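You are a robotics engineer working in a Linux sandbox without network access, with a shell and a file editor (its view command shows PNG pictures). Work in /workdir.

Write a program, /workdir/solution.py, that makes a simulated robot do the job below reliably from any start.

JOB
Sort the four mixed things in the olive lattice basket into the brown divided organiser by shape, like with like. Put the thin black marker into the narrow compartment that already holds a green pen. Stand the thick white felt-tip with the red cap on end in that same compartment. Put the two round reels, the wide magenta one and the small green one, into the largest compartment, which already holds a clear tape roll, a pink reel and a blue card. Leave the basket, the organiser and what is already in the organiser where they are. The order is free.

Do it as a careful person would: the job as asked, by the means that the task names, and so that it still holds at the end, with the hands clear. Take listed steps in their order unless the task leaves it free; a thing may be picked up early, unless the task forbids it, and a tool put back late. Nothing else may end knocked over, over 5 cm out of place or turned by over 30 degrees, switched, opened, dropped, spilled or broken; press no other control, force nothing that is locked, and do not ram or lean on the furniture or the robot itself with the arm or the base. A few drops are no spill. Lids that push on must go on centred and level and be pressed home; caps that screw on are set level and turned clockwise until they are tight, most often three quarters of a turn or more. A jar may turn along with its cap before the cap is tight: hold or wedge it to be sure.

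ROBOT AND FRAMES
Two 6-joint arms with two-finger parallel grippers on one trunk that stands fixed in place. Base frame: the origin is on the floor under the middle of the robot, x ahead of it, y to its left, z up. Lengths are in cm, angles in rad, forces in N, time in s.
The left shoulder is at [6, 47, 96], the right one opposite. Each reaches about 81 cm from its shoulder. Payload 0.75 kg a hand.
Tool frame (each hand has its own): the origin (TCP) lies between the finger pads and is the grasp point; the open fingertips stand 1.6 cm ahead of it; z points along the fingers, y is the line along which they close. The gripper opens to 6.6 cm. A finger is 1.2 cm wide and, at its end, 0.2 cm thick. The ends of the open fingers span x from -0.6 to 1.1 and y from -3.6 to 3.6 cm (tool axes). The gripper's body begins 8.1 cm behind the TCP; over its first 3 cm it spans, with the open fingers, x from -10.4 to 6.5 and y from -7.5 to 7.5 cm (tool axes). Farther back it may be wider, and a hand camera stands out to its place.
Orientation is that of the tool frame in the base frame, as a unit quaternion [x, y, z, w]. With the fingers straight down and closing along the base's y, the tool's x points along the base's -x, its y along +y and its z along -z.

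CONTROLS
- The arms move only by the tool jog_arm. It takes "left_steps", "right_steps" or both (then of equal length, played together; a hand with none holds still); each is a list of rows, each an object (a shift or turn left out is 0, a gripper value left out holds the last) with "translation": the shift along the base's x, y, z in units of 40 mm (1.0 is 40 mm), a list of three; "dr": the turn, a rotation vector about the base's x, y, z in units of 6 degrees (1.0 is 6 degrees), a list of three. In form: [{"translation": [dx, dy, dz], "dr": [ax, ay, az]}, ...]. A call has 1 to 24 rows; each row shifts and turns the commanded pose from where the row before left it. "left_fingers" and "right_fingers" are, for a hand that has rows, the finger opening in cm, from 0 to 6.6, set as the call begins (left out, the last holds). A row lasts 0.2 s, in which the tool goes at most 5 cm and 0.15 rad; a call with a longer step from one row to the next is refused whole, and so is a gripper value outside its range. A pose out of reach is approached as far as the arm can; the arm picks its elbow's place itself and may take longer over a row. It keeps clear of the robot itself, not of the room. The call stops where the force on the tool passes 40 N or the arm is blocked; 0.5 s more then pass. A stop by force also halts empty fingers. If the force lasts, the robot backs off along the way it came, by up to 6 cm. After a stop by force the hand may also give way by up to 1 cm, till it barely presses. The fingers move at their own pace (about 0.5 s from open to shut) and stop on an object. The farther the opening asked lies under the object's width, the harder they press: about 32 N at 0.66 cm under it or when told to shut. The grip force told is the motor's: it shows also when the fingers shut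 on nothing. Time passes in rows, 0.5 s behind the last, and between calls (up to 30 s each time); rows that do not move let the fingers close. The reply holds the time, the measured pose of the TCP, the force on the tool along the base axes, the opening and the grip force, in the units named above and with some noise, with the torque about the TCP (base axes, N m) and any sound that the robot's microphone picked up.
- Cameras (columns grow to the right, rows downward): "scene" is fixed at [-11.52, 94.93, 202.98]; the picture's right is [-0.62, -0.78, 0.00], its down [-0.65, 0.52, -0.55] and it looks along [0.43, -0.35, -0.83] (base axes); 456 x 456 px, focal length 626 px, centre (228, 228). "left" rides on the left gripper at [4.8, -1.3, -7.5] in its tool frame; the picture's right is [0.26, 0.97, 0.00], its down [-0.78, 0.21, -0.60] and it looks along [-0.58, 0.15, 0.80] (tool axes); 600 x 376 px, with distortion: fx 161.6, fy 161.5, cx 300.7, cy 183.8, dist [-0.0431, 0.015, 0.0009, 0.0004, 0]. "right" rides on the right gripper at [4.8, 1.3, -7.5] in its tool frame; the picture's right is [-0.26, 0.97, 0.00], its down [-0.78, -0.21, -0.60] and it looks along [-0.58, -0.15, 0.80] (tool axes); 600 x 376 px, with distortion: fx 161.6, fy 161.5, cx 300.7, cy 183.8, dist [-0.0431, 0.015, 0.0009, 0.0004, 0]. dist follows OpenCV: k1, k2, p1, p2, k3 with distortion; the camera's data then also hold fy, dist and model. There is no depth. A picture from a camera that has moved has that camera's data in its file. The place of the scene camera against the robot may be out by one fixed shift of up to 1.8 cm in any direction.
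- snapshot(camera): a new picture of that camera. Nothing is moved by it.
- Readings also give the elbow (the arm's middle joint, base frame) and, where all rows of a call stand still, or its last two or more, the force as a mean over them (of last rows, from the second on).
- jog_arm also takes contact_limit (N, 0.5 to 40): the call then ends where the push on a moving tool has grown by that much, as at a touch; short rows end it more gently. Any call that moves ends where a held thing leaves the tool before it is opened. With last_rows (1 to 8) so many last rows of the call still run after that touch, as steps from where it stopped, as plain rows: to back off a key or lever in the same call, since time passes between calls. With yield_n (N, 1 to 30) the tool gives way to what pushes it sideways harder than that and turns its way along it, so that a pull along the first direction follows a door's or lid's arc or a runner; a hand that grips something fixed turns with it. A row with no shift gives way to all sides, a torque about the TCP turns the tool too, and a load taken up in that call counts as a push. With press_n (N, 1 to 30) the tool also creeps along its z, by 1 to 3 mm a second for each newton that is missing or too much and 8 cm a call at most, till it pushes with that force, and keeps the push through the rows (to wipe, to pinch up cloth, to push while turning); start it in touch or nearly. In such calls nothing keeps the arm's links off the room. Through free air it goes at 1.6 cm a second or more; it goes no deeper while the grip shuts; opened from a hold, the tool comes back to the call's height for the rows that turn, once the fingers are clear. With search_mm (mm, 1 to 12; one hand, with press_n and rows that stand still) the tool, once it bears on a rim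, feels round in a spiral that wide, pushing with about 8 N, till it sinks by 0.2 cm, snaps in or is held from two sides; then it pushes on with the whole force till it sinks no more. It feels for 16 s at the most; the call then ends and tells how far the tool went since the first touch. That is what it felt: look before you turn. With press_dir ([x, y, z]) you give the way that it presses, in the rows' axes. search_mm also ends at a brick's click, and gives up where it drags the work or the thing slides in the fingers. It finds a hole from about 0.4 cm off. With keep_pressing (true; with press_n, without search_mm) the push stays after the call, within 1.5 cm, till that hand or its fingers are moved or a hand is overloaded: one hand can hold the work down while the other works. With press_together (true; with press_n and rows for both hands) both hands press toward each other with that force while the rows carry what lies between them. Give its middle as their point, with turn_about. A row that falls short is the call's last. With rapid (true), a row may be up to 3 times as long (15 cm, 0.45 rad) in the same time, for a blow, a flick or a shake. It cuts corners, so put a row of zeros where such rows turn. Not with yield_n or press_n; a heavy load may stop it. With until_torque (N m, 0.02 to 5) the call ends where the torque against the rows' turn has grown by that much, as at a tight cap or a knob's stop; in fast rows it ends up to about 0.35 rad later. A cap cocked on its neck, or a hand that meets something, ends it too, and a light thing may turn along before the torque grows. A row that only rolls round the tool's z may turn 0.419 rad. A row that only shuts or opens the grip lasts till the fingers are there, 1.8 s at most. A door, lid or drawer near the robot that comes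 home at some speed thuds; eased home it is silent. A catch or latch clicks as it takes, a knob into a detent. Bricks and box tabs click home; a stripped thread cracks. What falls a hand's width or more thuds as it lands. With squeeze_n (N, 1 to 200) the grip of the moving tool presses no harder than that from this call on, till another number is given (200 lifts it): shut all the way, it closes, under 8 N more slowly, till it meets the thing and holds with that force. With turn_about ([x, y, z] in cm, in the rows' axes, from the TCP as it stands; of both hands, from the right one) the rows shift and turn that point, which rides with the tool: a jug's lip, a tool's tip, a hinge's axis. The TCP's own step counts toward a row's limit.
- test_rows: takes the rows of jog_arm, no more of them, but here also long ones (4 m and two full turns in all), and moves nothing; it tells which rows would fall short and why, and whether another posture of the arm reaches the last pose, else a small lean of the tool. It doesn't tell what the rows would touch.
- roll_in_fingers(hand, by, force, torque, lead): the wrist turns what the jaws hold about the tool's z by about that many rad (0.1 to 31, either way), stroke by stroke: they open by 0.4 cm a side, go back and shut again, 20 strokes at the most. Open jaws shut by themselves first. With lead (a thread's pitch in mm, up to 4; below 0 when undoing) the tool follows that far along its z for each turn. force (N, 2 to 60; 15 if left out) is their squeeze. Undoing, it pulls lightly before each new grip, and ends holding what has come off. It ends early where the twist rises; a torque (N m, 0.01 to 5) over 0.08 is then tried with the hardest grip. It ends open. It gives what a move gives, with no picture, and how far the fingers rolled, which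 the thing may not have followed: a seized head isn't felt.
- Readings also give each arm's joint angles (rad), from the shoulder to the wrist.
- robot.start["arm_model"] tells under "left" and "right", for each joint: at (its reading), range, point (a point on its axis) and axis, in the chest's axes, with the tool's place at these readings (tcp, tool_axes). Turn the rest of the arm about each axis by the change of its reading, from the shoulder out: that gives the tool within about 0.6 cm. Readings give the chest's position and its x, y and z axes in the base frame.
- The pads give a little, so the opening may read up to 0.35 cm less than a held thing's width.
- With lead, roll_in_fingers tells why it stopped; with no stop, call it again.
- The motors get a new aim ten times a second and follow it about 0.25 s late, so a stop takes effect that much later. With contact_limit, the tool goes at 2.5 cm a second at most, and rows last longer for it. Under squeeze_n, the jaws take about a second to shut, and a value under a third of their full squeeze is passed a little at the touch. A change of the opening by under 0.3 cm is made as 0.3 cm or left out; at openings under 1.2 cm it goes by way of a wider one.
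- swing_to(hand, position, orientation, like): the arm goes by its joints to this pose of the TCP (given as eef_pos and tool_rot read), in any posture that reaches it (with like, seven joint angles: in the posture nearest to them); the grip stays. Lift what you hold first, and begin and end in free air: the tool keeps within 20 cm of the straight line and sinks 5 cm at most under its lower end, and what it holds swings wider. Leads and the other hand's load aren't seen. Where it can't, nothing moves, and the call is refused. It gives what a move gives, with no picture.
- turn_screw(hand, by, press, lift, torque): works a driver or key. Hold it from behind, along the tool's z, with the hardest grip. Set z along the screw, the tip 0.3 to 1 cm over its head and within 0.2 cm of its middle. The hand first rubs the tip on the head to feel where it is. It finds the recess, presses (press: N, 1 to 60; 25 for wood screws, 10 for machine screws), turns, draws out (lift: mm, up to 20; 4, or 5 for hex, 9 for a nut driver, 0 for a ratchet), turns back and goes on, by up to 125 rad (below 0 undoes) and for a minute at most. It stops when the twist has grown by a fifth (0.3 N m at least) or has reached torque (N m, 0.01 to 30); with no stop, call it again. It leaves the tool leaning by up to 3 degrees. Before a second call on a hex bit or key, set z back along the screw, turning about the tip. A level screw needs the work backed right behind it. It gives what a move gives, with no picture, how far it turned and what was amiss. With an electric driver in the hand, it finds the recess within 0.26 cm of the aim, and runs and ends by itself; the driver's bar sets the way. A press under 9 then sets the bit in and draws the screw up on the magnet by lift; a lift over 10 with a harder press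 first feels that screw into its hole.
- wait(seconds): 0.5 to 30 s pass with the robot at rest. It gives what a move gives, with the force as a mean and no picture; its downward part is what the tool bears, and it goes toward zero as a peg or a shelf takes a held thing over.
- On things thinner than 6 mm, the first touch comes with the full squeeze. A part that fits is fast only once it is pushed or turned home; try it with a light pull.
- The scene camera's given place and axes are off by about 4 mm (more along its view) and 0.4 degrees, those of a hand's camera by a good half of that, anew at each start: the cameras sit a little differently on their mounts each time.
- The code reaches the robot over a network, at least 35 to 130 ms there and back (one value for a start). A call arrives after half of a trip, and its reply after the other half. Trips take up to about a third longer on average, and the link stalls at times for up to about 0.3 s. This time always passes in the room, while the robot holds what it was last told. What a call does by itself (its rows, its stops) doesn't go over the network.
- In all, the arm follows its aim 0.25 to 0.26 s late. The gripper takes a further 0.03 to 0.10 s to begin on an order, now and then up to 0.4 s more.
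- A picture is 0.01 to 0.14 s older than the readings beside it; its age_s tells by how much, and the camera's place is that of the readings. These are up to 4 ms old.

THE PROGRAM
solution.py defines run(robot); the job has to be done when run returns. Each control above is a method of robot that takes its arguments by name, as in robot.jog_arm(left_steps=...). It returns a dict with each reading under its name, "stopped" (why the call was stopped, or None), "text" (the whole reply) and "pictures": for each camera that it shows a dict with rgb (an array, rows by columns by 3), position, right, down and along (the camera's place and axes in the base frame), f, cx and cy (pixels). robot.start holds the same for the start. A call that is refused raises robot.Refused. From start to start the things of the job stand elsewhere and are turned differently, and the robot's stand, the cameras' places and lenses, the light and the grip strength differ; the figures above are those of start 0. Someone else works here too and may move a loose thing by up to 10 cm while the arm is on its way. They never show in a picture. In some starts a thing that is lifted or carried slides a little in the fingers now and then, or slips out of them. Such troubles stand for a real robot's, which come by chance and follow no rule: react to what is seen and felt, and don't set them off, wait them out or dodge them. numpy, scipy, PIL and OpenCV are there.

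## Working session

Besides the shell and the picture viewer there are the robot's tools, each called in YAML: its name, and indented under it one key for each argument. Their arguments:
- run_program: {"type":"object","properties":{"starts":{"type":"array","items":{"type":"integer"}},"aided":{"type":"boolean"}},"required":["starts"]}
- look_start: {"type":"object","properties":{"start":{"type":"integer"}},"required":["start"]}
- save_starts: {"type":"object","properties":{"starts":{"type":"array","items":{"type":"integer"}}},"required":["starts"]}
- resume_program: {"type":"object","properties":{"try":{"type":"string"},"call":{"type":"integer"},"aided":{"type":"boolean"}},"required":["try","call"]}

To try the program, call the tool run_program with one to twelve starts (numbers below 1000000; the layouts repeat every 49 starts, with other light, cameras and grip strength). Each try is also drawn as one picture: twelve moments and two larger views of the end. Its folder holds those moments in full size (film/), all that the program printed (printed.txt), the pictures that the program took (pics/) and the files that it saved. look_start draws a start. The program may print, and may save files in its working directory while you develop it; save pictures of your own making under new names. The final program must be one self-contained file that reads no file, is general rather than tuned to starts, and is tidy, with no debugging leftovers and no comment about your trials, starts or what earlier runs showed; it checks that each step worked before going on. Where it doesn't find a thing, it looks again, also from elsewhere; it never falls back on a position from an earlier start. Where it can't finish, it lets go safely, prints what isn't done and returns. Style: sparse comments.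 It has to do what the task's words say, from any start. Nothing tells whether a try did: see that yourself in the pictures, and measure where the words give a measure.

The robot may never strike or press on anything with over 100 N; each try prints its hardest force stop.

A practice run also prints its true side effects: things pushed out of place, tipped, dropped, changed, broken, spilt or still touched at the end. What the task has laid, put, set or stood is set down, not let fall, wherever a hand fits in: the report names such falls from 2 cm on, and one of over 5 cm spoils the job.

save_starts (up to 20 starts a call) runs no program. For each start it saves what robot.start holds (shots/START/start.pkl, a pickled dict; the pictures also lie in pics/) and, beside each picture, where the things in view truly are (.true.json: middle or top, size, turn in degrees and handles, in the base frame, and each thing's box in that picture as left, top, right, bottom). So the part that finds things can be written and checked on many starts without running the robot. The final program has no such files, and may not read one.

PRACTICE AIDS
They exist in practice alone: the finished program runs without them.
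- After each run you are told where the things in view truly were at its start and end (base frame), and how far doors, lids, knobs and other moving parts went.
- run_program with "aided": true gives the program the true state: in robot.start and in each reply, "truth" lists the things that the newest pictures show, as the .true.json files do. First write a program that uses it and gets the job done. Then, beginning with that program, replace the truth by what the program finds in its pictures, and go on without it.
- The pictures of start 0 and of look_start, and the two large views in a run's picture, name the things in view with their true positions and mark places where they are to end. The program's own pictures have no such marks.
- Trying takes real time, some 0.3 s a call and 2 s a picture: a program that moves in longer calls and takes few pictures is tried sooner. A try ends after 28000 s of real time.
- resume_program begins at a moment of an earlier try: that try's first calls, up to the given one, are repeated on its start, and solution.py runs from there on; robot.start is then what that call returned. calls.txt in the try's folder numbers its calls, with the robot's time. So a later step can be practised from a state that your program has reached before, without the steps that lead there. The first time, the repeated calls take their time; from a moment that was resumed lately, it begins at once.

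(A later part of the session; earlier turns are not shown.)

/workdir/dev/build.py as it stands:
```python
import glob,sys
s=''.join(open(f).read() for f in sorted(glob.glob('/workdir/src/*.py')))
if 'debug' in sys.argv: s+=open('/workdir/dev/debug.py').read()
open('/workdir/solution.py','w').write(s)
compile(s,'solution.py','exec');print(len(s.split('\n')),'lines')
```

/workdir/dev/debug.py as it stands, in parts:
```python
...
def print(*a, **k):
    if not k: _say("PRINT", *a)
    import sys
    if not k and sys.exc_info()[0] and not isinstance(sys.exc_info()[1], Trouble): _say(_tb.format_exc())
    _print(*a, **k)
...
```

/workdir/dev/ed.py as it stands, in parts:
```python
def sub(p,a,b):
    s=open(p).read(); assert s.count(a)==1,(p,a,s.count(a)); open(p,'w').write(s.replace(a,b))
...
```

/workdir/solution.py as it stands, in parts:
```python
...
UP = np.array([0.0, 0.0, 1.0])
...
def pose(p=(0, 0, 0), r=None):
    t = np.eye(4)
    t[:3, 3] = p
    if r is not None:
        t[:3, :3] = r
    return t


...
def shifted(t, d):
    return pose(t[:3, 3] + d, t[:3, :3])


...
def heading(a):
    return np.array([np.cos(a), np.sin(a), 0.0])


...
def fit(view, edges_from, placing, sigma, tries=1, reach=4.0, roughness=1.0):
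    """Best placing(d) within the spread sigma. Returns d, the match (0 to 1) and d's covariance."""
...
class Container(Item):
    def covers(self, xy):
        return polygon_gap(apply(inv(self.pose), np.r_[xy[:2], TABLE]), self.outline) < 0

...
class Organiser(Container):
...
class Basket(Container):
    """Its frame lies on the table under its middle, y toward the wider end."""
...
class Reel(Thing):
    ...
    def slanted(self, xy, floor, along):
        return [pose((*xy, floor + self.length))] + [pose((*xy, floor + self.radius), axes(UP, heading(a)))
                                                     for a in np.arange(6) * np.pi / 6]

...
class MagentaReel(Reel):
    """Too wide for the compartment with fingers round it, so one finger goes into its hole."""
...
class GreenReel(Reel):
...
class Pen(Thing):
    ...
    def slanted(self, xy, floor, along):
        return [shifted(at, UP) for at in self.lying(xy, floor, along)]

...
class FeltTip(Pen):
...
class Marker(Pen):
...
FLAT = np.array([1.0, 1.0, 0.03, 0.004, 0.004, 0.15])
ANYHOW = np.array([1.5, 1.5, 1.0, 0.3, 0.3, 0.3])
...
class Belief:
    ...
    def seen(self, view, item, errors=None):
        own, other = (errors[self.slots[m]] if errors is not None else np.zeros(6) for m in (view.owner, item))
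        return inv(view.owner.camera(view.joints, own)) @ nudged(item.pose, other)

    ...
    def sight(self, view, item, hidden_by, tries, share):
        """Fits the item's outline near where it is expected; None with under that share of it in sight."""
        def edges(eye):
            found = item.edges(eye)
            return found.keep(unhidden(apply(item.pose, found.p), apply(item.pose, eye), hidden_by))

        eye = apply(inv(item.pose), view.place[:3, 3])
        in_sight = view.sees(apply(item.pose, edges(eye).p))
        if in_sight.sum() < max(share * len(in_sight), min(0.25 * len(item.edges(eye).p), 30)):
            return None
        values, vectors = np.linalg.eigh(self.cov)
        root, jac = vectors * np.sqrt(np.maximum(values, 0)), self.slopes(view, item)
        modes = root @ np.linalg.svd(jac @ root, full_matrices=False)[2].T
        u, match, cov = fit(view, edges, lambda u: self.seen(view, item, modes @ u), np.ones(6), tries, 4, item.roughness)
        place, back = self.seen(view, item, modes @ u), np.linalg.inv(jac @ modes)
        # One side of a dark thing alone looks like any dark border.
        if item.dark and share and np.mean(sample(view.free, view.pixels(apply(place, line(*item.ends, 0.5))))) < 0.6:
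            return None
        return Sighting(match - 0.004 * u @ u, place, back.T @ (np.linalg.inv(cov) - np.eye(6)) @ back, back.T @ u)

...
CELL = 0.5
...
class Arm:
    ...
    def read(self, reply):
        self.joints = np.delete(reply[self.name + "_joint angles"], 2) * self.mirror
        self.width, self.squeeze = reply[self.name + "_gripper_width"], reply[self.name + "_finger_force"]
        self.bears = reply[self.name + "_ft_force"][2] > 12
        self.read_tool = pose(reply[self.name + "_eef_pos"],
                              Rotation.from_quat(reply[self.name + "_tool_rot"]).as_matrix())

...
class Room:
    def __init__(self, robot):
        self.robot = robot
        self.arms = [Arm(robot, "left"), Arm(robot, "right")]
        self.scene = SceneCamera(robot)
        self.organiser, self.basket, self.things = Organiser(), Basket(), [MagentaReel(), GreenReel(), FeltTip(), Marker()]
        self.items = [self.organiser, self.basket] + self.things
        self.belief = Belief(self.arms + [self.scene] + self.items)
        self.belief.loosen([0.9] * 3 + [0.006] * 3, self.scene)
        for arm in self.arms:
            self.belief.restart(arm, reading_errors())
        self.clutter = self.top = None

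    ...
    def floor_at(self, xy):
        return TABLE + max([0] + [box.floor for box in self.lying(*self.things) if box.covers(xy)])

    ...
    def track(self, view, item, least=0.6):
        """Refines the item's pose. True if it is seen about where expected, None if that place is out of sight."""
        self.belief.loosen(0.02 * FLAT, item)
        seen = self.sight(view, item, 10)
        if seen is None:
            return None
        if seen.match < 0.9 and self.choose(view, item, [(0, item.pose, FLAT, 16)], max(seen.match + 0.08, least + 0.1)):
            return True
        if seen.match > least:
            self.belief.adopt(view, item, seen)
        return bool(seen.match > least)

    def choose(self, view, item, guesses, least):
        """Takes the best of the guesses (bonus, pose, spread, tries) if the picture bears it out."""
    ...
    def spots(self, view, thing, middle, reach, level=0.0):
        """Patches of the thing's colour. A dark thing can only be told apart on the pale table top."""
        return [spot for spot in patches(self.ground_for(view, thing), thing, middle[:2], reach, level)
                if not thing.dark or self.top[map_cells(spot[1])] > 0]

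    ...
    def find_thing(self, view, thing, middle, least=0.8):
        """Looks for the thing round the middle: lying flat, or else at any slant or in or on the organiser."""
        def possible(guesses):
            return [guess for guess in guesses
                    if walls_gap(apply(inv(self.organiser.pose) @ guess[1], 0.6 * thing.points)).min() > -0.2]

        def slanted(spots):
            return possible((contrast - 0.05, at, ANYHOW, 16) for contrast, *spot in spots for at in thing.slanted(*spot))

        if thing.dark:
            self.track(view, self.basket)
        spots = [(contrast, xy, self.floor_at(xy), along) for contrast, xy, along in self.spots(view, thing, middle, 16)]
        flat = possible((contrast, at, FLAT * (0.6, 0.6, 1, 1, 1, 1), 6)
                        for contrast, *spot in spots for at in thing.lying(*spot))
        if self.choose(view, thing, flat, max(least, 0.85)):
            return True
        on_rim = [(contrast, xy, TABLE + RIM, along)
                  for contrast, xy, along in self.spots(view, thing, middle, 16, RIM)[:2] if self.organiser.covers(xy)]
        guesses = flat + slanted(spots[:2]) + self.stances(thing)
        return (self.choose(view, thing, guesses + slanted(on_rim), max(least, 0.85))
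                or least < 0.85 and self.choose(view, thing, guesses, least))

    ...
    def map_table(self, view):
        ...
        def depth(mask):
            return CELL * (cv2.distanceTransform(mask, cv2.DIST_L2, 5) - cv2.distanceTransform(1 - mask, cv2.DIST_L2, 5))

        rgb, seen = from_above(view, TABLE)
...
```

```bash
cd /workdir && sed -n 1345,1585p solution.py
```

```text
# ---------------------------------------------------------------- planning

HOVER = 7.0
TOO_RISKY = 25.0
# A way into the organiser: the tool's orientation and the leading point's places there, and the hold it is meant for.
Descent = namedtuple("Descent", "cost turn places hold")


def risk(clearance):
    return np.exp(np.minimum((0.3 - clearance) / 0.15, 30))


def strain(arm, tools):
    """The cost of being near a joint's limit, or so stretched that friction reads as a large force."""
    joints = np.array([arm.solve(tool) for tool in tools])
    room = min(map(joint_room, joints))
    stretch = np.interp(joints[:, 2].min(), (0.4, 0.7, 0.85, 1.1), (5, 2.3, 0.6, 0))
    return 2 * np.exp(-room / 0.08) + stretch if room > 0 else np.inf


def hand_risk(room, tool, width, *but):
    body = apply(tool, BODY_POINTS)
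    return (risk(room.gap(apply(tool, finger_points(round(width, 1))), *but).min())
            + risk(min(room.gap(body).min(), body[:, 2].min() - TABLE) - 0.5)
            + 3 / (1 + np.exp(room.clutter_gap(body).min() / 1.5)))


def reach_cost(arm, tool, *ways_out):
    return strain(arm, [tool] + [shifted(tool, HOVER * way) for way in (UP, *ways_out)])


def standing_risk(room, tool, opening, *but):
    return max(hand_risk(room, shifted(tool, lift * UP), opening, *but) for lift in (0, 1.5))


def grip_risk(room, thing, grip):
    """The risk of touching anything with the open fingers, or of catching something else between them."""
    caught = risk(room.gap(apply(grip.tool, finger_points(0.0)), thing).min())
    return max(standing_risk(room, grip.tool, grip.opening), caught)


def spread_out(cost):
    """The least cost of getting to each cell by a small step aside."""
    for axis in (0, 1):
        padded = np.pad(np.swapaxes(cost, 0, axis), ((3, 3), (0, 0)), constant_values=np.inf)
        cost = np.swapaxes(np.min([padded[i:len(padded) - 6 + i] + 0.002 * (i - 3) ** 2 for i in range(7)], 0), 0, axis)
    return cost


class Lowering:
    """Finds the roomiest way down into a thing's compartment, with the hand's orientation kept."""
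    LEVEL, ABOVE = 3, 9.8

    def __init__(self, room, thing):
        self.room, self.thing, self.costs = room, thing, {}
        box = room.organiser
        field = box.field
        self.support, target = room.support(thing)
        for other in room.things:
            if other is not thing and room.stowed(other) and isinstance(other, Pen):
                at = inv(other.pose) @ box.pose
                field = np.minimum(field, box.tabulate(lambda p: other.own_gap(apply(at, p)) - other.berth))
        # Gaps for the thing and for the fingers. The ribbon lies loose on the rim and gets the widest berth.
        self.fields = np.minimum(field, box.ribbon_field - 0.1), np.minimum(field - 0.1, box.ribbon_field - 0.35)
        x, y = [np.arange(lo, hi, box.STEP) for lo, hi in zip(*thing.window)]
        self.cells = np.stack(np.meshgrid(x, y, indexing="ij"), -1)
        self.drops = np.arange(0.15, self.ABOVE - self.support, self.LEVEL * box.STEP)
        self.off_target = 0.5 * np.sum((self.cells - target) ** 2, axis=2, keepdims=True) / thing.target[1] ** 2

    def end_cost(self, base):
        """The cost of letting go at each cell and level, if the lowest level has the leading point at base."""
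        fall = self.drops - self.drops[0] + base[2] - self.support - self.thing.rest
        return self.off_target + np.interp(fall, self.thing.falls, self.thing.fall_costs, right=np.inf)

    def clearance(self, parts, levels):
        """The least gap of the thing's and the fingers' points, for each cell of the window and each level."""
        box = self.room.organiser
        least = np.full(self.cells.shape[:2] + (levels,), 3, np.float32)
        nx, ny, _ = least.shape
        for points, field in zip(parts, self.fields):
            cells = np.rint((points + np.r_[self.cells[0, 0], 0] - box.CORNER) / box.STEP).astype(int)
            cells[:, 2] = np.maximum(cells[:, 2], 0)
            for i, j, k in cells[np.all((cells >= 0) & (cells < np.array(field.shape) - (nx, ny, 0)), axis=1)]:
                block = field[i:i + nx, j:j + ny, k:k + self.LEVEL * levels:self.LEVEL]
                np.minimum(least[..., :block.shape[2]], block, out=least[..., :block.shape[2]])
        return least

    def way_down(self, parts, base):
        costs = 0.25 * risk(self.clearance(parts, len(self.drops)))
        for level in range(len(self.drops) - 2, -1, -1):
            costs[..., level] += spread_out(costs[..., level + 1])
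        total = costs + self.end_cost(base)
        *cell, end = np.unravel_index(np.argmin(total), total.shape)
        places = []
        for level in range(end, len(self.drops)):
            if places:
                steps = (self.cells - self.cells[tuple(cell)]) / self.room.organiser.STEP
                aside = np.where(np.abs(steps).max(axis=2) < 3.5, 0.002 * np.sum(steps ** 2, axis=2), np.inf)
                cell = np.unravel_index(np.argmin(costs[..., level] + aside), aside.shape)
            places.insert(0, np.r_[self.cells[tuple(cell)], self.drops[level] - self.drops[0]])
        return total.min(), np.array(places)

    def tool(self, turn, place, hold):
        return self.room.organiser.pose @ pose(place, turn) @ pose(-self.thing.lead(hold))

    def plan(self, arm, hold, width, shortlist=8):
        thing = self.thing
        width = round(width + thing.release, 1)
        own = apply(hold, thing.points) - thing.lead(hold)
        fingers = finger_points(width) - thing.lead(hold)
        options = []
        for turn, cost in thing.attitudes(hold):
            base = (self.support + self.drops[0] - (own @ turn[2]).min()) * UP
            end = self.tool(turn, base + np.r_[thing.target[0], 0], hold)
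            cost += strain(arm, [end, shifted(end, self.drops[-1] * UP)])
            if cost < TOO_RISKY and end[2, 2] < -0.1:
                parts = [points @ turn.T + base for points in (own, fingers)]
                low = [points[points[:, 2] < 9][::2] for points in parts]
                rough = np.min(risk(self.clearance(low, 9)) + self.end_cost(base)[..., :9])
                rough += risk(self.room.gap(apply(end, BODY_POINTS[::4]) + UP).min())
                options.append((cost + rough, cost, turn, base, parts))
        best = Descent(np.inf, None, None, hold)
        for _, cost, turn, base, parts in sorted(options, key=first)[:shortlist]:
            way_cost, places = self.way_down(parts, base)
            tools = [self.tool(turn, place, hold) for place in places[::-3] + base]
            cost += way_cost + strain(arm, tools) + max(hand_risk(self.room, t, width, *self.room.items) for t in tools)
            if cost < best.cost:
                best = Descent(cost, turn, places + base, hold)
        return best

    def cost(self, arm, grip):
        hold = inv(grip.tool) @ self.thing.pose
        axis = hold[:3, 2] * np.sign(hold[:3, 2] @ (1, 2, 4))
        key = (arm.name,) + tuple(np.round(np.r_[hold[:3, 3], 2 * axis], 1))
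        if key not in self.costs:
            self.costs[key] = self.plan(arm, hold, grip.width, shortlist=4).cost
        return self.costs[key]


def best_grip(room, thing, lowering=None, limit=TOO_RISKY):
    """The cheapest (cost, arm, grip); with a lowering, the way into the compartment counts too."""
    best = limit, None, None
    arms = [arm for arm in room.arms if np.linalg.norm(thing.pose[:3, 3] - arm.shoulder) < 84]
    slant = [room.way_out(thing)] if room.stowed(thing) else []
    options = [(grip.cost + reach_cost(arm, grip.tool, *slant), arm, grip)
               for grip in thing.grips() if grip.cost < limit for arm in arms]
    for cost, arm, grip in sorted(options, key=first):
        if cost + 0.3 > best[0]:
            break
        cost += grip_risk(room, thing, grip)
        if lowering and cost < best[0]:
            cost += lowering.cost(arm, grip)
        best = min(best, (cost, arm, grip), key=first)
    return best


def best_layby(room, lowering, arm, hold, width):
    """The cheapest (cost, tool pose) at which to lay the thing down, so that it can be taken better."""
    thing, best = lowering.thing, (2 * TOO_RISKY, None)
    between = (room.basket.pose[:3, 3] + room.organiser.pose[:3, 3]) / 2
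    spots = [xy for xy in MAP[::4, ::4][room.top[::4, ::4] > 3] if not room.organiser.covers(xy)
             and (room.basket.covers(xy) or np.linalg.norm(xy - between[:2]) < 24)]
    spots.sort(key=lambda xy: np.linalg.norm(xy - between[:2]) - 20 * room.basket.covers(xy))
    kept, tried = thing.pose, set()
    for xy, turn in itertools.product(spots, np.radians(np.arange(0, 360, 20))):
        at = flat_pose(*xy, turn, room.floor_at(xy)) @ thing.level(hold)
        tool, points = shifted(at @ inv(hold), 0.25 * UP), apply(at, thing.points)
        key = tuple(np.round(np.r_[xy, at[:3, 2]], 1))
        if key in tried or room.top[map_cells(points)].min() < 1.8:
            continue
        cost = reach_cost(arm, tool) + risk(room.gap(points, thing).min() - 0.4)
        limit = min(best[0] - thing.par, 4) if best[0] > thing.par + 6 else 2
        if cost < limit:
            cost += standing_risk(room, tool, width + thing.release, thing)
        if cost < limit:
            tried.add(key)
            thing.pose = at
            later, taker, grip = best_grip(room, thing, lowering, min(best[0] - cost - 0.1, TOO_RISKY))
            if taker:
                rolled = [shifted(grip.tool, 0.8 * heading(a)) for a in np.arange(4) * np.pi / 2]
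                later += min(max(standing_risk(room, t, grip.opening, thing) for t in rolled), 2)
                best = min(best, (cost + later, tool), key=first)
                if best[0] < thing.par + 1.5:
                    break
    thing.pose = kept
    return best


def against_table(room, arm, tool):
    """A pose near this one from which the camera sees the held thing against the bare table."""
    def cost(t):
        eye = apply(t, arm.mount[:3, 3])
        ends = apply(t @ arm.hold, arm.held.ends)
        ground = eye + (ends - eye) * (TABLE - eye[2]) / np.minimum(ends[:, 2:] - eye[2], -0.1)
        sight = np.linspace(ends, ground, 12).reshape(-1, 3)
        dim = (room.top[map_cells(ground)].min() < 2 or room.gap(sight).min() < 2
               or any(room.organiser.covers(p) for p in ground))
        return 4 * dim + strain(arm, [t]) + hand_risk(room, t, arm.width) + 0.02 * apart(arm.tool(), t)

    return min((shifted(tool, r * heading(a) + 2 * UP) for r in (7, 12, 18) for a in np.arange(12) * np.pi / 6), key=cost)


def route(room, arm, goal):
    """Joint angles along a way to the goal that keeps the hand and what it holds above everything."""
    start = arm.tool()
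    begin, end = arm.solve(start), arm.solve(goal)
    points = [BODY_POINTS[::3], finger_points(round(arm.width, 1))[::3]]
    middle = arm.hold[:3, 3] if arm.held else TIP
    points = np.concatenate(points + ([apply(arm.hold, arm.held.points[::3])] if arm.held else []))

    def clearance(tool):
        p = apply(tool, points)
        return min(room.gap(p).min(), p[:, 2].min() - TABLE, room.clutter_gap(p).min() + 1)

    def raised(tool, lift):
        wrist = apply(tool, -HAND * UP) + lift * UP - arm.shoulder
        reach = np.sqrt(max(59.6 ** 2 - wrist[2] ** 2, 0))
        return shifted(tool, lift * UP - unit(wrist * (1, 1, 0)) * max(np.hypot(*wrist[:2]) - reach, 0))

    count = 2 + int(max(np.abs(end - begin).max() / 0.1, np.linalg.norm(gap(start, goal)[:3]) / 2))
    shares = np.linspace(0, 1, count)
    margins = np.min([np.full(count, 2.5), clearance(start) - 0.3 + 0.5 * np.arange(count),
                      clearance(goal) - 0.3 + 0.5 * np.arange(count)[::-1]], axis=0)
    for straight in (1, 0.5, 0):
        tools = [forward(arm.shoulder, begin + s * (end - begin)) for s in shares]
        tools = [shifted(t, straight * ((1 - s) * apply(start, middle) + s * apply(goal, middle) - apply(t, middle)))
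                 for t, s in zip(tools, shares)]
        needs = [next((lift for lift in range(24) if clearance(shifted(t, lift * UP)) > m), 24)
                 for t, m in zip(tools, margins)]
        lifts = np.max(needs - 0.7 * np.maximum(np.abs(np.arange(count)[:, None] - np.arange(count)) - 1, 0), axis=1)
        steps = ([(start, lift) for lift in np.arange(0, lifts[0], 2)] + list(zip(tools, lifts))
                 + [(goal, lift) for lift in np.arange(0, lifts[-1], 2)[::-1]])
        path = np.array([arm.solve(raised(*step)) for step in steps])
        if min(map(joint_room, path)) > min(joint_room(begin), 0) - 0.08 and np.abs(np.diff(path, axis=0)).max() < 0.45:
            return path[1:]
    raise Trouble("there is no way for the hand")


# ---------------------------------------------------------------- the job
```

```bash
cd /workdir && sed -n 1585,1925p solution.py
```

```text
SCAN = [(45, 47), (45, -47), (40, 15), (40, -15), (35, 75), (35, -75), (60, 35), (60, -35), (58, 65), (58, -65)]


class Job:
    def __init__(self, robot):
        self.room = Room(robot)
        self.placed = set()
        self.last_place, self.doubted = {}, {}

    # -- getting about

    def park(self, *arms):
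        for arm in arms:
            if apart(arm.tool(), arm.home) > 8:
                arm.sync()
                arm.follow(route(self.room, arm, arm.home))

    def travel(self, arm, goal):
        self.park(*[other for other in self.room.arms if other is not arm])
        arm.sync()
        arm.follow(route(self.room, arm, goal))

    def overlook(self, p, turn=0.0, by=None):
        """A picture from above the point."""
        options = []
        for arm, lean in itertools.product([by] if by else self.room.arms, np.arange(0, 1.1, 0.1)):
            out = unit(np.r_[p[:2] - arm.shoulder[:2], 0])
            z = out * np.sin(lean) - UP * np.cos(lean)
            tool = pose(np.r_[p[:2] - 20 * z[:2], TABLE + 19], axes(rot(turn * UP) @ -out, z))
            options.append((strain(arm, [tool]) + lean + 0.003 * apart(arm.tool(), tool), arm, tool))
        cost, arm, tool = min(options, key=first)
        if np.isinf(cost):
            return None
        self.travel(arm, tool)
        if arm.width < 6 and not arm.held:
            arm.fingers(6.6)
        return self.room.view(arm)

    # -- finding

    def container_views(self):
        room = self.room
        self.park(*room.arms)
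        yield room.view(room.scene)
        for spot in SCAN:
            yield self.overlook(np.array(spot))
            yield room.view(room.scene)

    def verify(self, box):
        above = self.overlook(box.pose[:3, 3])
        return above and (self.room.track(above, box, 0.7) or self.room.find_container(above, box))

    def find_container(self, box, *at_hand):
        for view in itertools.chain(at_hand, self.container_views()):
            if view and self.room.find_container(view, box) and self.verify(box):
                return
        raise Trouble(f"the {box.name} is not to be found")

    def survey(self, p, turn=0.0, by=None):
        """A picture from above the point, with the containers near it checked."""
        room, view = self.room, self.overlook(p, turn, by)
        for box in (room.organiser, room.basket):
            if view and np.linalg.norm(box.pose[:2, 3] - p[:2]) < 16 and room.track(view, box) is False:
                self.find_container(box, view)
                view = self.overlook(p, turn, by)
        return view

    def places_to_search(self, thing):
        room = self.room
        near = self.last_place.get(thing, room.basket.pose[:3, 3])
        yield from (near, room.basket.pose[:3, 3], room.organiser.pose[:3, 3])
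        self.park(*room.arms)
        for _, xy, _ in room.spots(room.view(room.scene), thing, near, 30)[:2]:
            yield xy
        for a in np.arange(5) * 0.4 * np.pi:
            yield near + 17 * heading(a)

    def find(self, thing):
        room, thing.pose = self.room, None
        for least, turn in ((0.8, 0.0), (0.7, 1.3)):
            for place in self.places_to_search(thing):
                view = self.survey(place, turn)
                if view and room.find_thing(view, thing, place, least):
                    self.update(view, place)
                if thing.pose is not None:
                    return
        raise Trouble(f"the {thing.name} is not to be found")

    def update(self, view, place):
        """Checks on the loose things round the place."""
        room = self.room
        for thing in room.things:
            if thing in self.placed or thing is view.owner.held:
                continue
            if thing.pose is not None and np.linalg.norm(thing.pose[:2, 3] - place[:2]) < 14:
                if room.track(view, thing, 0.7) is False:
                    thing.pose = None
            if thing.pose is None:
                room.find_thing(view, thing, place, 0.85)
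            if thing.pose is not None:
                self.last_place[thing] = thing.pose[:3, 3]

    # -- handling

    def confirm(self, view, item, least):
        """Makes sure that the item is still in its place. A doubt that a survey has cleared is not raised again."""
        before = item.pose
        if item in self.doubted and np.linalg.norm(gap(self.doubted[item], before)[:3]) < 0.7:
            least = 0.3
        if self.room.track(view, item, least) is False or np.linalg.norm(gap(before, item.pose)[:3]) > 1.5:
            self.doubted[item] = before
            raise Trouble(f"the {item.name} seems to have been moved")

    def take(self, arm, thing, grip):
        room = self.room
        self.travel(arm, shifted(grip.tool, HOVER * UP))
        arm.fingers(grip.opening)
        for lift in (HOVER, 3.0):
            arm.reach(shifted(grip.tool, lift * UP), tolerance=0.4, tries=2)
            view = room.view(arm)
            self.confirm(view, thing, 0.55)
            for other in room.lying(thing, room.organiser, *self.placed, *self.doubted):
                if lift == HOVER and other.gap(thing.pose[:3, 3]) < 6:
                    self.confirm(view, other, 0.45)
            grip = min(thing.grips(), key=lambda g: apart(g.tool, grip.tool) + abs(g.opening - grip.opening))
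            if grip_risk(room, thing, grip) > TOO_RISKY:
                raise Trouble(f"the way to the {thing.name} is not free")
        arm.reach(shifted(grip.tool, 1.4 * UP), tolerance=0.15)
        short = arm.reach(grip.tool, tries=3)
        if np.linalg.norm(short) > 0.55:
            raise Trouble(f"the fingers did not get down round the {thing.name}")
        arm.fingers(0)
        if not -min(0.45, grip.width / 4) < arm.width - grip.width < 0.5:
            arm.fingers(grip.opening)
            raise Trouble(f"the fingers missed the {thing.name}")
        out = room.way_out(thing)
        arm.held, arm.hold_seen, self.doubted = thing, True, {}
        if room.basket.covers(thing.pose[:3, 3]):
            room.belief.loosen((0.5, 0.5, 0, 0, 0, 0.01), room.basket, *room.contents(room.basket, room.basket.pose))
        arm.hold = shifted(inv(grip.tool) @ thing.pose, short @ grip.tool[:3, :3] * (1, 0, 1))
        arm.reach(shifted(grip.tool, HOVER * out), tolerance=1, tries=1)
        room.view(arm)

    def let_go(self, arm, floor):
        """Opens the fingers. A reel that clings to the finger in its hole is pressed off on the floor."""
        room, thing, tool, width = self.room, arm.held, arm.tool(), arm.width
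        arm.held, thing.pose = None, tool @ arm.hold
        self.last_place[thing] = thing.pose[:3, 3]
        room.belief.loosen(0.5 * FLAT, thing)
        arm.fingers(width + 0.15 + thing.release)
        if not thing.clings:
            return
        hanging = shifted(arm.hold, (0, np.sign(arm.hold[1, 3]) * (arm.width - width) / 2, 0))
        drop = apply(thing.pose, thing.points)[:, 2].min() - floor
        for press in (0.3, 0.5, 0.7, 0.9):
            arm.reach(shifted(tool, UP), tolerance=0.3, tries=2)
            match, seen = arm.fit_hold(room.view(arm), thing, hanging, 2 * SNUG, 4)
            if match < 0.7 or np.linalg.norm(gap(hanging, seen)[:3]) > 0.5:
                return
            arm.reach(shifted(tool, -(drop + press) * UP), tolerance=0.2, tries=2)

    def lay_down(self, arm, lowering):
        """Lays the held thing where it can be taken afresh."""
        room, thing = self.room, arm.held
        tool = best_layby(room, lowering, arm, arm.hold, arm.width)[1]
        if tool is None:
            tool = flat_pose(*room.basket.pose[:2, 3], 0, TABLE + 0.6) @ thing.level(arm.hold) @ inv(arm.hold)
            tool = min((pose(tool[:3, 3], rot(a * UP) @ tool[:3, :3]) for a in np.arange(12) * np.pi / 6),
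                       key=lambda t: reach_cost(arm, t) + standing_risk(room, t, arm.width))
        self.travel(arm, shifted(tool, 4 * UP))
        view = room.view(arm)
        room.track(view, room.basket if room.basket.covers(tool[:3, 3]) else room.organiser)
        points = np.r_[apply(arm.hold, thing.points), finger_points(round(arm.width, 1))]
        floor = room.floor_at(tool[:3, 3])
        tool = shifted(tool, (floor + 0.1 - apply(tool, points)[:, 2].min()) * UP)
        arm.reach(shifted(tool, 1.4 * UP), tolerance=0.2)
        arm.reach(tool, tolerance=0.15, tries=2)
        self.let_go(arm, floor)
        arm.reach(shifted(tool, 5 * UP), tolerance=1, tries=1)
        thing.pose = None

    def descend(self, arm, lowering, way, strict):
        """Lowers the held thing along the way and lets go. If anything is amiss it backs out and returns False."""
        room, thing = self.room, arm.held

        def go(level, tolerance=0.15, tries=4):
            tool = lowering.tool(way.turn, way.places[level], arm.hold)
            off = arm.reach(tool, thing.lead(arm.hold), tolerance, tries)
            landed = level >= last - 1 and -0.9 < off[2] < 0
            return np.linalg.norm(off[:2] if landed else off) < 0.45

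        def look(for_organiser=strict):
            lost = room.track(room.view(arm), room.organiser, 0.7 if strict else 0.6) is False and for_organiser
            return not lost and np.abs(apply(arm.hold, thing.ends) - apply(way.hold, thing.ends)).max() < 0.6

        last = len(way.places) - 1
        levels = sorted({0, min(5, last), last, *range(7, last, 2)})
        if not look(for_organiser=True):
            return False
        for i, level in enumerate(levels):
            if not go(level) or level in (5, 9, 13) and not (look() and go(level)):
                for back in levels[:i][::-1]:
                    go(back, 0.3, 2)
                return False
        tools = [lowering.tool(way.turn, way.places[level], arm.hold) for level in levels[-2::-1]]
        self.let_go(arm, TABLE + lowering.support)
        self.placed.add(thing)
        for tool in [arm.tool() @ pose(-4.5 * UP)] if isinstance(thing, Pen) else tools:
            if tool[2, 3] > arm.tool()[2, 3] + 0.3:
                arm.reach(tool, tolerance=0.35, tries=2)
        return True

    def stow(self, arm, lowering):
        room = self.room
        for tries in range(5):
            way = lowering.plan(arm, arm.hold, arm.width + 0.15)
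            if way.cost > TOO_RISKY:
                break
            top = lowering.tool(way.turn, way.places[0], arm.hold)
            if arm.held.dark:
                self.travel(arm, against_table(room, arm, top))
                room.view(arm)
            if not arm.hold_seen:
                break
            self.travel(arm, top)
            if self.descend(arm, lowering, way, strict=tries < 2):
                return
            if room.track(room.view(arm), room.organiser, 0.7) is False:
                self.survey(room.organiser.pose[:3, 3], by=arm)
        self.lay_down(arm, lowering)

    # -- the whole

    def check(self, newest):
        """Looks into the organiser, from several sides if need be, and strikes off what is not in its place."""
        room = self.room

        def accounted_for(thing, view):
            released = thing.pose
            if not thing.dark:
                covered = isinstance(thing, Reel) and thing is not newest
                return room.find_settled(view, thing) or covered
            # It does not show in the dark slot, so it is looked for round the organiser instead.
            outside = (room.find_thing(view, thing, released[:3, 3], 0.9) and not room.organiser.covers(thing.pose[:3, 3])
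                       and np.linalg.norm(gap(released, thing.pose)[:2]) < 12)
            closer = self.survey(thing.pose[:3, 3], 0.6) if outside else None
            if not (closer and room.track(closer, thing, 0.8)):
                thing.pose = released
            return True

        unseen = [thing for thing in room.things if thing in self.placed]
        for spot, turn in (((-5, 0, 0), 0), ((-11, -2, 0), 0.9), ((-2, -1, 0), -0.9)):
            view = self.survey(apply(room.organiser.pose, spot), turn) if unseen else None
            unseen = [thing for thing in unseen if not (view and accounted_for(thing, view))]
        for thing in unseen:
            thing.pose = None
        self.placed = set(filter(self.in_place, self.placed))

    def in_place(self, thing):
        return self.room.stowed(thing) and (not isinstance(thing, FeltTip) or abs(thing.pose[2, 2]) > 0.85)

    def sort_one(self, thing):
        room = self.room
        if thing.pose is not None:
            self.update(self.survey(thing.pose[:3, 3]), thing.pose[:3, 3])
        if thing.pose is None:
            self.find(thing)
        if self.in_place(thing):
            self.placed.add(thing)
            return
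        lowering = Lowering(room, thing)
        cost, arm, grip = best_grip(room, thing, lowering)
        if cost > thing.par + 2.5:
            easiest, giver, handy = best_grip(room, thing)
            if giver is None:
                raise Trouble(f"there is no safe grip on the {thing.name}")
            detour = easiest + best_layby(room, lowering, giver, inv(handy.tool) @ thing.pose, handy.width)[0]
            if arm is None or detour < cost - 2:
                self.take(giver, thing, handy)
                return self.lay_down(giver, lowering)
        if arm is not room.nearest_arm(room.organiser.pose[:3, 3]):
            self.survey(room.organiser.pose[:3, 3], by=arm)
        self.take(arm, thing, grip)
        self.stow(arm, lowering)
        if thing in self.placed:
            self.check(thing)

    def recover(self):
        """Gets both hands empty and clear."""
        for arm in self.room.arms:
            thing = arm.held
            if thing and arm.width < 0.4:
                arm.held, thing.pose = None, None
                self.last_place[thing] = apply(arm.tool(), TIP)
            if not thing and arm.squeeze > 5:
                arm.fingers(arm.width + 1)
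            if arm.tool()[2, 3] < TABLE + 12:
                arm.rise(6)
            if arm.held:
                self.lay_down(arm, Lowering(self.room, thing))

    def attempt(self, step, *arguments):
        try:
            step(*arguments)
            return True
        except Exception as trouble:
            print(f"Note: {trouble}.")
            return False

    def begin(self):
        room = self.room
        view = room.view(room.scene)
        found = [room.find_container(view, box) for box in (room.organiser, room.basket)]
        room.map_table(view)
        for box, seen in zip((room.organiser, room.basket), found):
            if not (seen and self.verify(box)):
                box.pose = None
                self.find_container(box)
        room.map_table(view)

    def sort(self):
        room = self.room
        if self.attempt(self.begin):
            for rounds, thing in itertools.product((6, 4), room.things):
                for _ in range(rounds):
                    if thing not in self.placed and not self.attempt(self.sort_one, thing):
                        self.attempt(self.recover) or self.attempt(self.recover)
        for arm in room.arms:
            if arm.held:
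                self.attempt(self.let_go, arm, room.floor_at(arm.tool()[:3, 3]))
            self.attempt(self.park, arm)


def run(robot):
    job = Job(robot)
    job.sort()
    for thing in job.room.things:
        if thing not in job.placed:
            print(f"Not done: the {thing.name} is not in its place.")
```

```bash
cd /workdir && python - <<'E'
import ast,re,collections
src=open('solution.py').read()
t=ast.parse(src)
names=collections.Counter(re.findall(r'[A-Za-z_]\w*',src))
for n in ast.walk(t):
    if isinstance(n,(ast.FunctionDef,ast.ClassDef)) and names[n.name]<2: print('unused def',n.name)
    if isinstance(n,ast.Name) and isinstance(n.ctx,ast.Store) and names[n.id]<2: print('unused var',n.id,n.lineno)
    if isinstance(n,ast.Attribute) and isinstance(n.ctx,ast.Store) and names[n.attr]<2: print('unused attr',n.attr,n.lineno)
    if isinstance(n,ast.FunctionDef):
        body=ast.unparse(ast.Module(n.body,[]))
        for a in n.args.args:
            if a.arg!='self' and not re.search(r'\b'+a.arg+r'\b',body): print('unused arg',n.name,a.arg)
print([ (i+1,len(l)) for i,l in enumerate(src.split('\n')) if len(l)>120])
print(re.findall(r'open\(|truth|pickle|imwrite|debug|DEBUG|start \d|trial',src))
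E
python -m pyflakes solution.py 2>&1 | head; grep -n "print(" solution.py
```

```text
unused def run
unused arg lying along
unused arg slanted along
unused arg settled support
unused arg camera joints
[(799, 122), (1151, 123), (1209, 121), (1263, 122), (1267, 121), (1324, 121), (1545, 122), (1829, 122)]
[]
python3.13: No module named pyflakes
1892:            print(f"Note: {trouble}.")
1924:            print(f"Not done: the {thing.name} is not in its place.")
```

```bash
cd /workdir && cat dev/ed.py | head -30 && python - <<'E'
exec(open('dev/ed.py').read())
sub(F,'''        u, match, cov = fit(view, edges, lambda u: self.seen(view, item, modes @ u), np.ones(6), tries, 4, item.roughness)
''','''        u, match, cov = fit(view, edges, lambda u: self.seen(view, item, modes @ u), np.ones(6), tries,
                            roughness=item.roughness)
''')
sub(R,'''        self.organiser, self.basket, self.things = Organiser(), Basket(), [MagentaReel(), GreenReel(), FeltTip(), Marker()]
''','''        self.organiser, self.basket = Organiser(), Basket()
        self.things = [MagentaReel(), GreenReel(), FeltTip(), Marker()]
''')
sub(R,'''        if seen.match < 0.9 and self.choose(view, item, [(0, item.pose, FLAT, 16)], max(seen.match + 0.08, least + 0.1)):
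''','''        better = max(seen.match + 0.08, least + 0.1)
        if seen.match < 0.9 and self.choose(view, item, [(0, item.pose, FLAT, 16)], better):
''')
sub(R,'''            return possible((contrast - 0.05, at, ANYHOW, 16) for contrast, *spot in spots for at in thing.slanted(*spot))
''','''            return possible((contrast - 0.05, at, ANYHOW, 16)
                            for contrast, *spot in spots for at in thing.slanted(*spot))
''')
sub(R,'''        spots = [(contrast, xy, self.floor_at(xy), along) for contrast, xy, along in self.spots(view, thing, middle, 16)]
''','''        spots = [(contrast, xy, self.floor_at(xy), along)
                 for contrast, xy, along in self.spots(view, thing, middle, 16)]
''')
sub(R,'''            return CELL * (cv2.distanceTransform(mask, cv2.DIST_L2, 5) - cv2.distanceTransform(1 - mask, cv2.DIST_L2, 5))
''','''            inside, outside = (cv2.distanceTransform(m, cv2.DIST_L2, 5) for m in (mask, 1 - mask))
            return CELL * (inside - outside)
''')
sub(P,'''    return min((shifted(tool, r * heading(a) + 2 * UP) for r in (7, 12, 18) for a in np.arange(12) * np.pi / 6), key=cost)
''','''    around = (shifted(tool, r * heading(a) + 2 * UP) for r in (7, 12, 18) for a in np.arange(12) * np.pi / 6)
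    return min(around, key=cost)
''')
sub(J,'''            outside = (room.find_thing(view, thing, released[:3, 3], 0.9) and not room.organiser.covers(thing.pose[:3, 3])
''','''            outside = (room.find_thing(view, thing, released[:3, 3], 0.9)
                       and not room.organiser.covers(thing.pose[:3, 3])
''')
E
python dev/build.py && awk 'length>120' solution.py | wc -l && python -c "import solution" && cp solution.py dev/final_v1.py && md5sum solution.py
```

```text
def sub(p,a,b):
    s=open(p).read(); assert s.count(a)==1,(p,a,s.count(a)); open(p,'w').write(s.replace(a,b))
def between(p,a,b,new):
    s=open(p).read(); i=s.index(a); j=s.index(b,i) if b else len(s); open(p,'w').write(s[:i]+new+s[j:])
A,B,C,D,K,F,G,H,R,P,J=['/workdir/src/'+n+'.py' for n in 'a_base b_shapes c_view d_items e_kin f_belief g_search h_arm i_room j_plan k_job'.split()]
1933 lines
0
b9a1b1fdfaace3443c14c43b309c502b  solution.py
```

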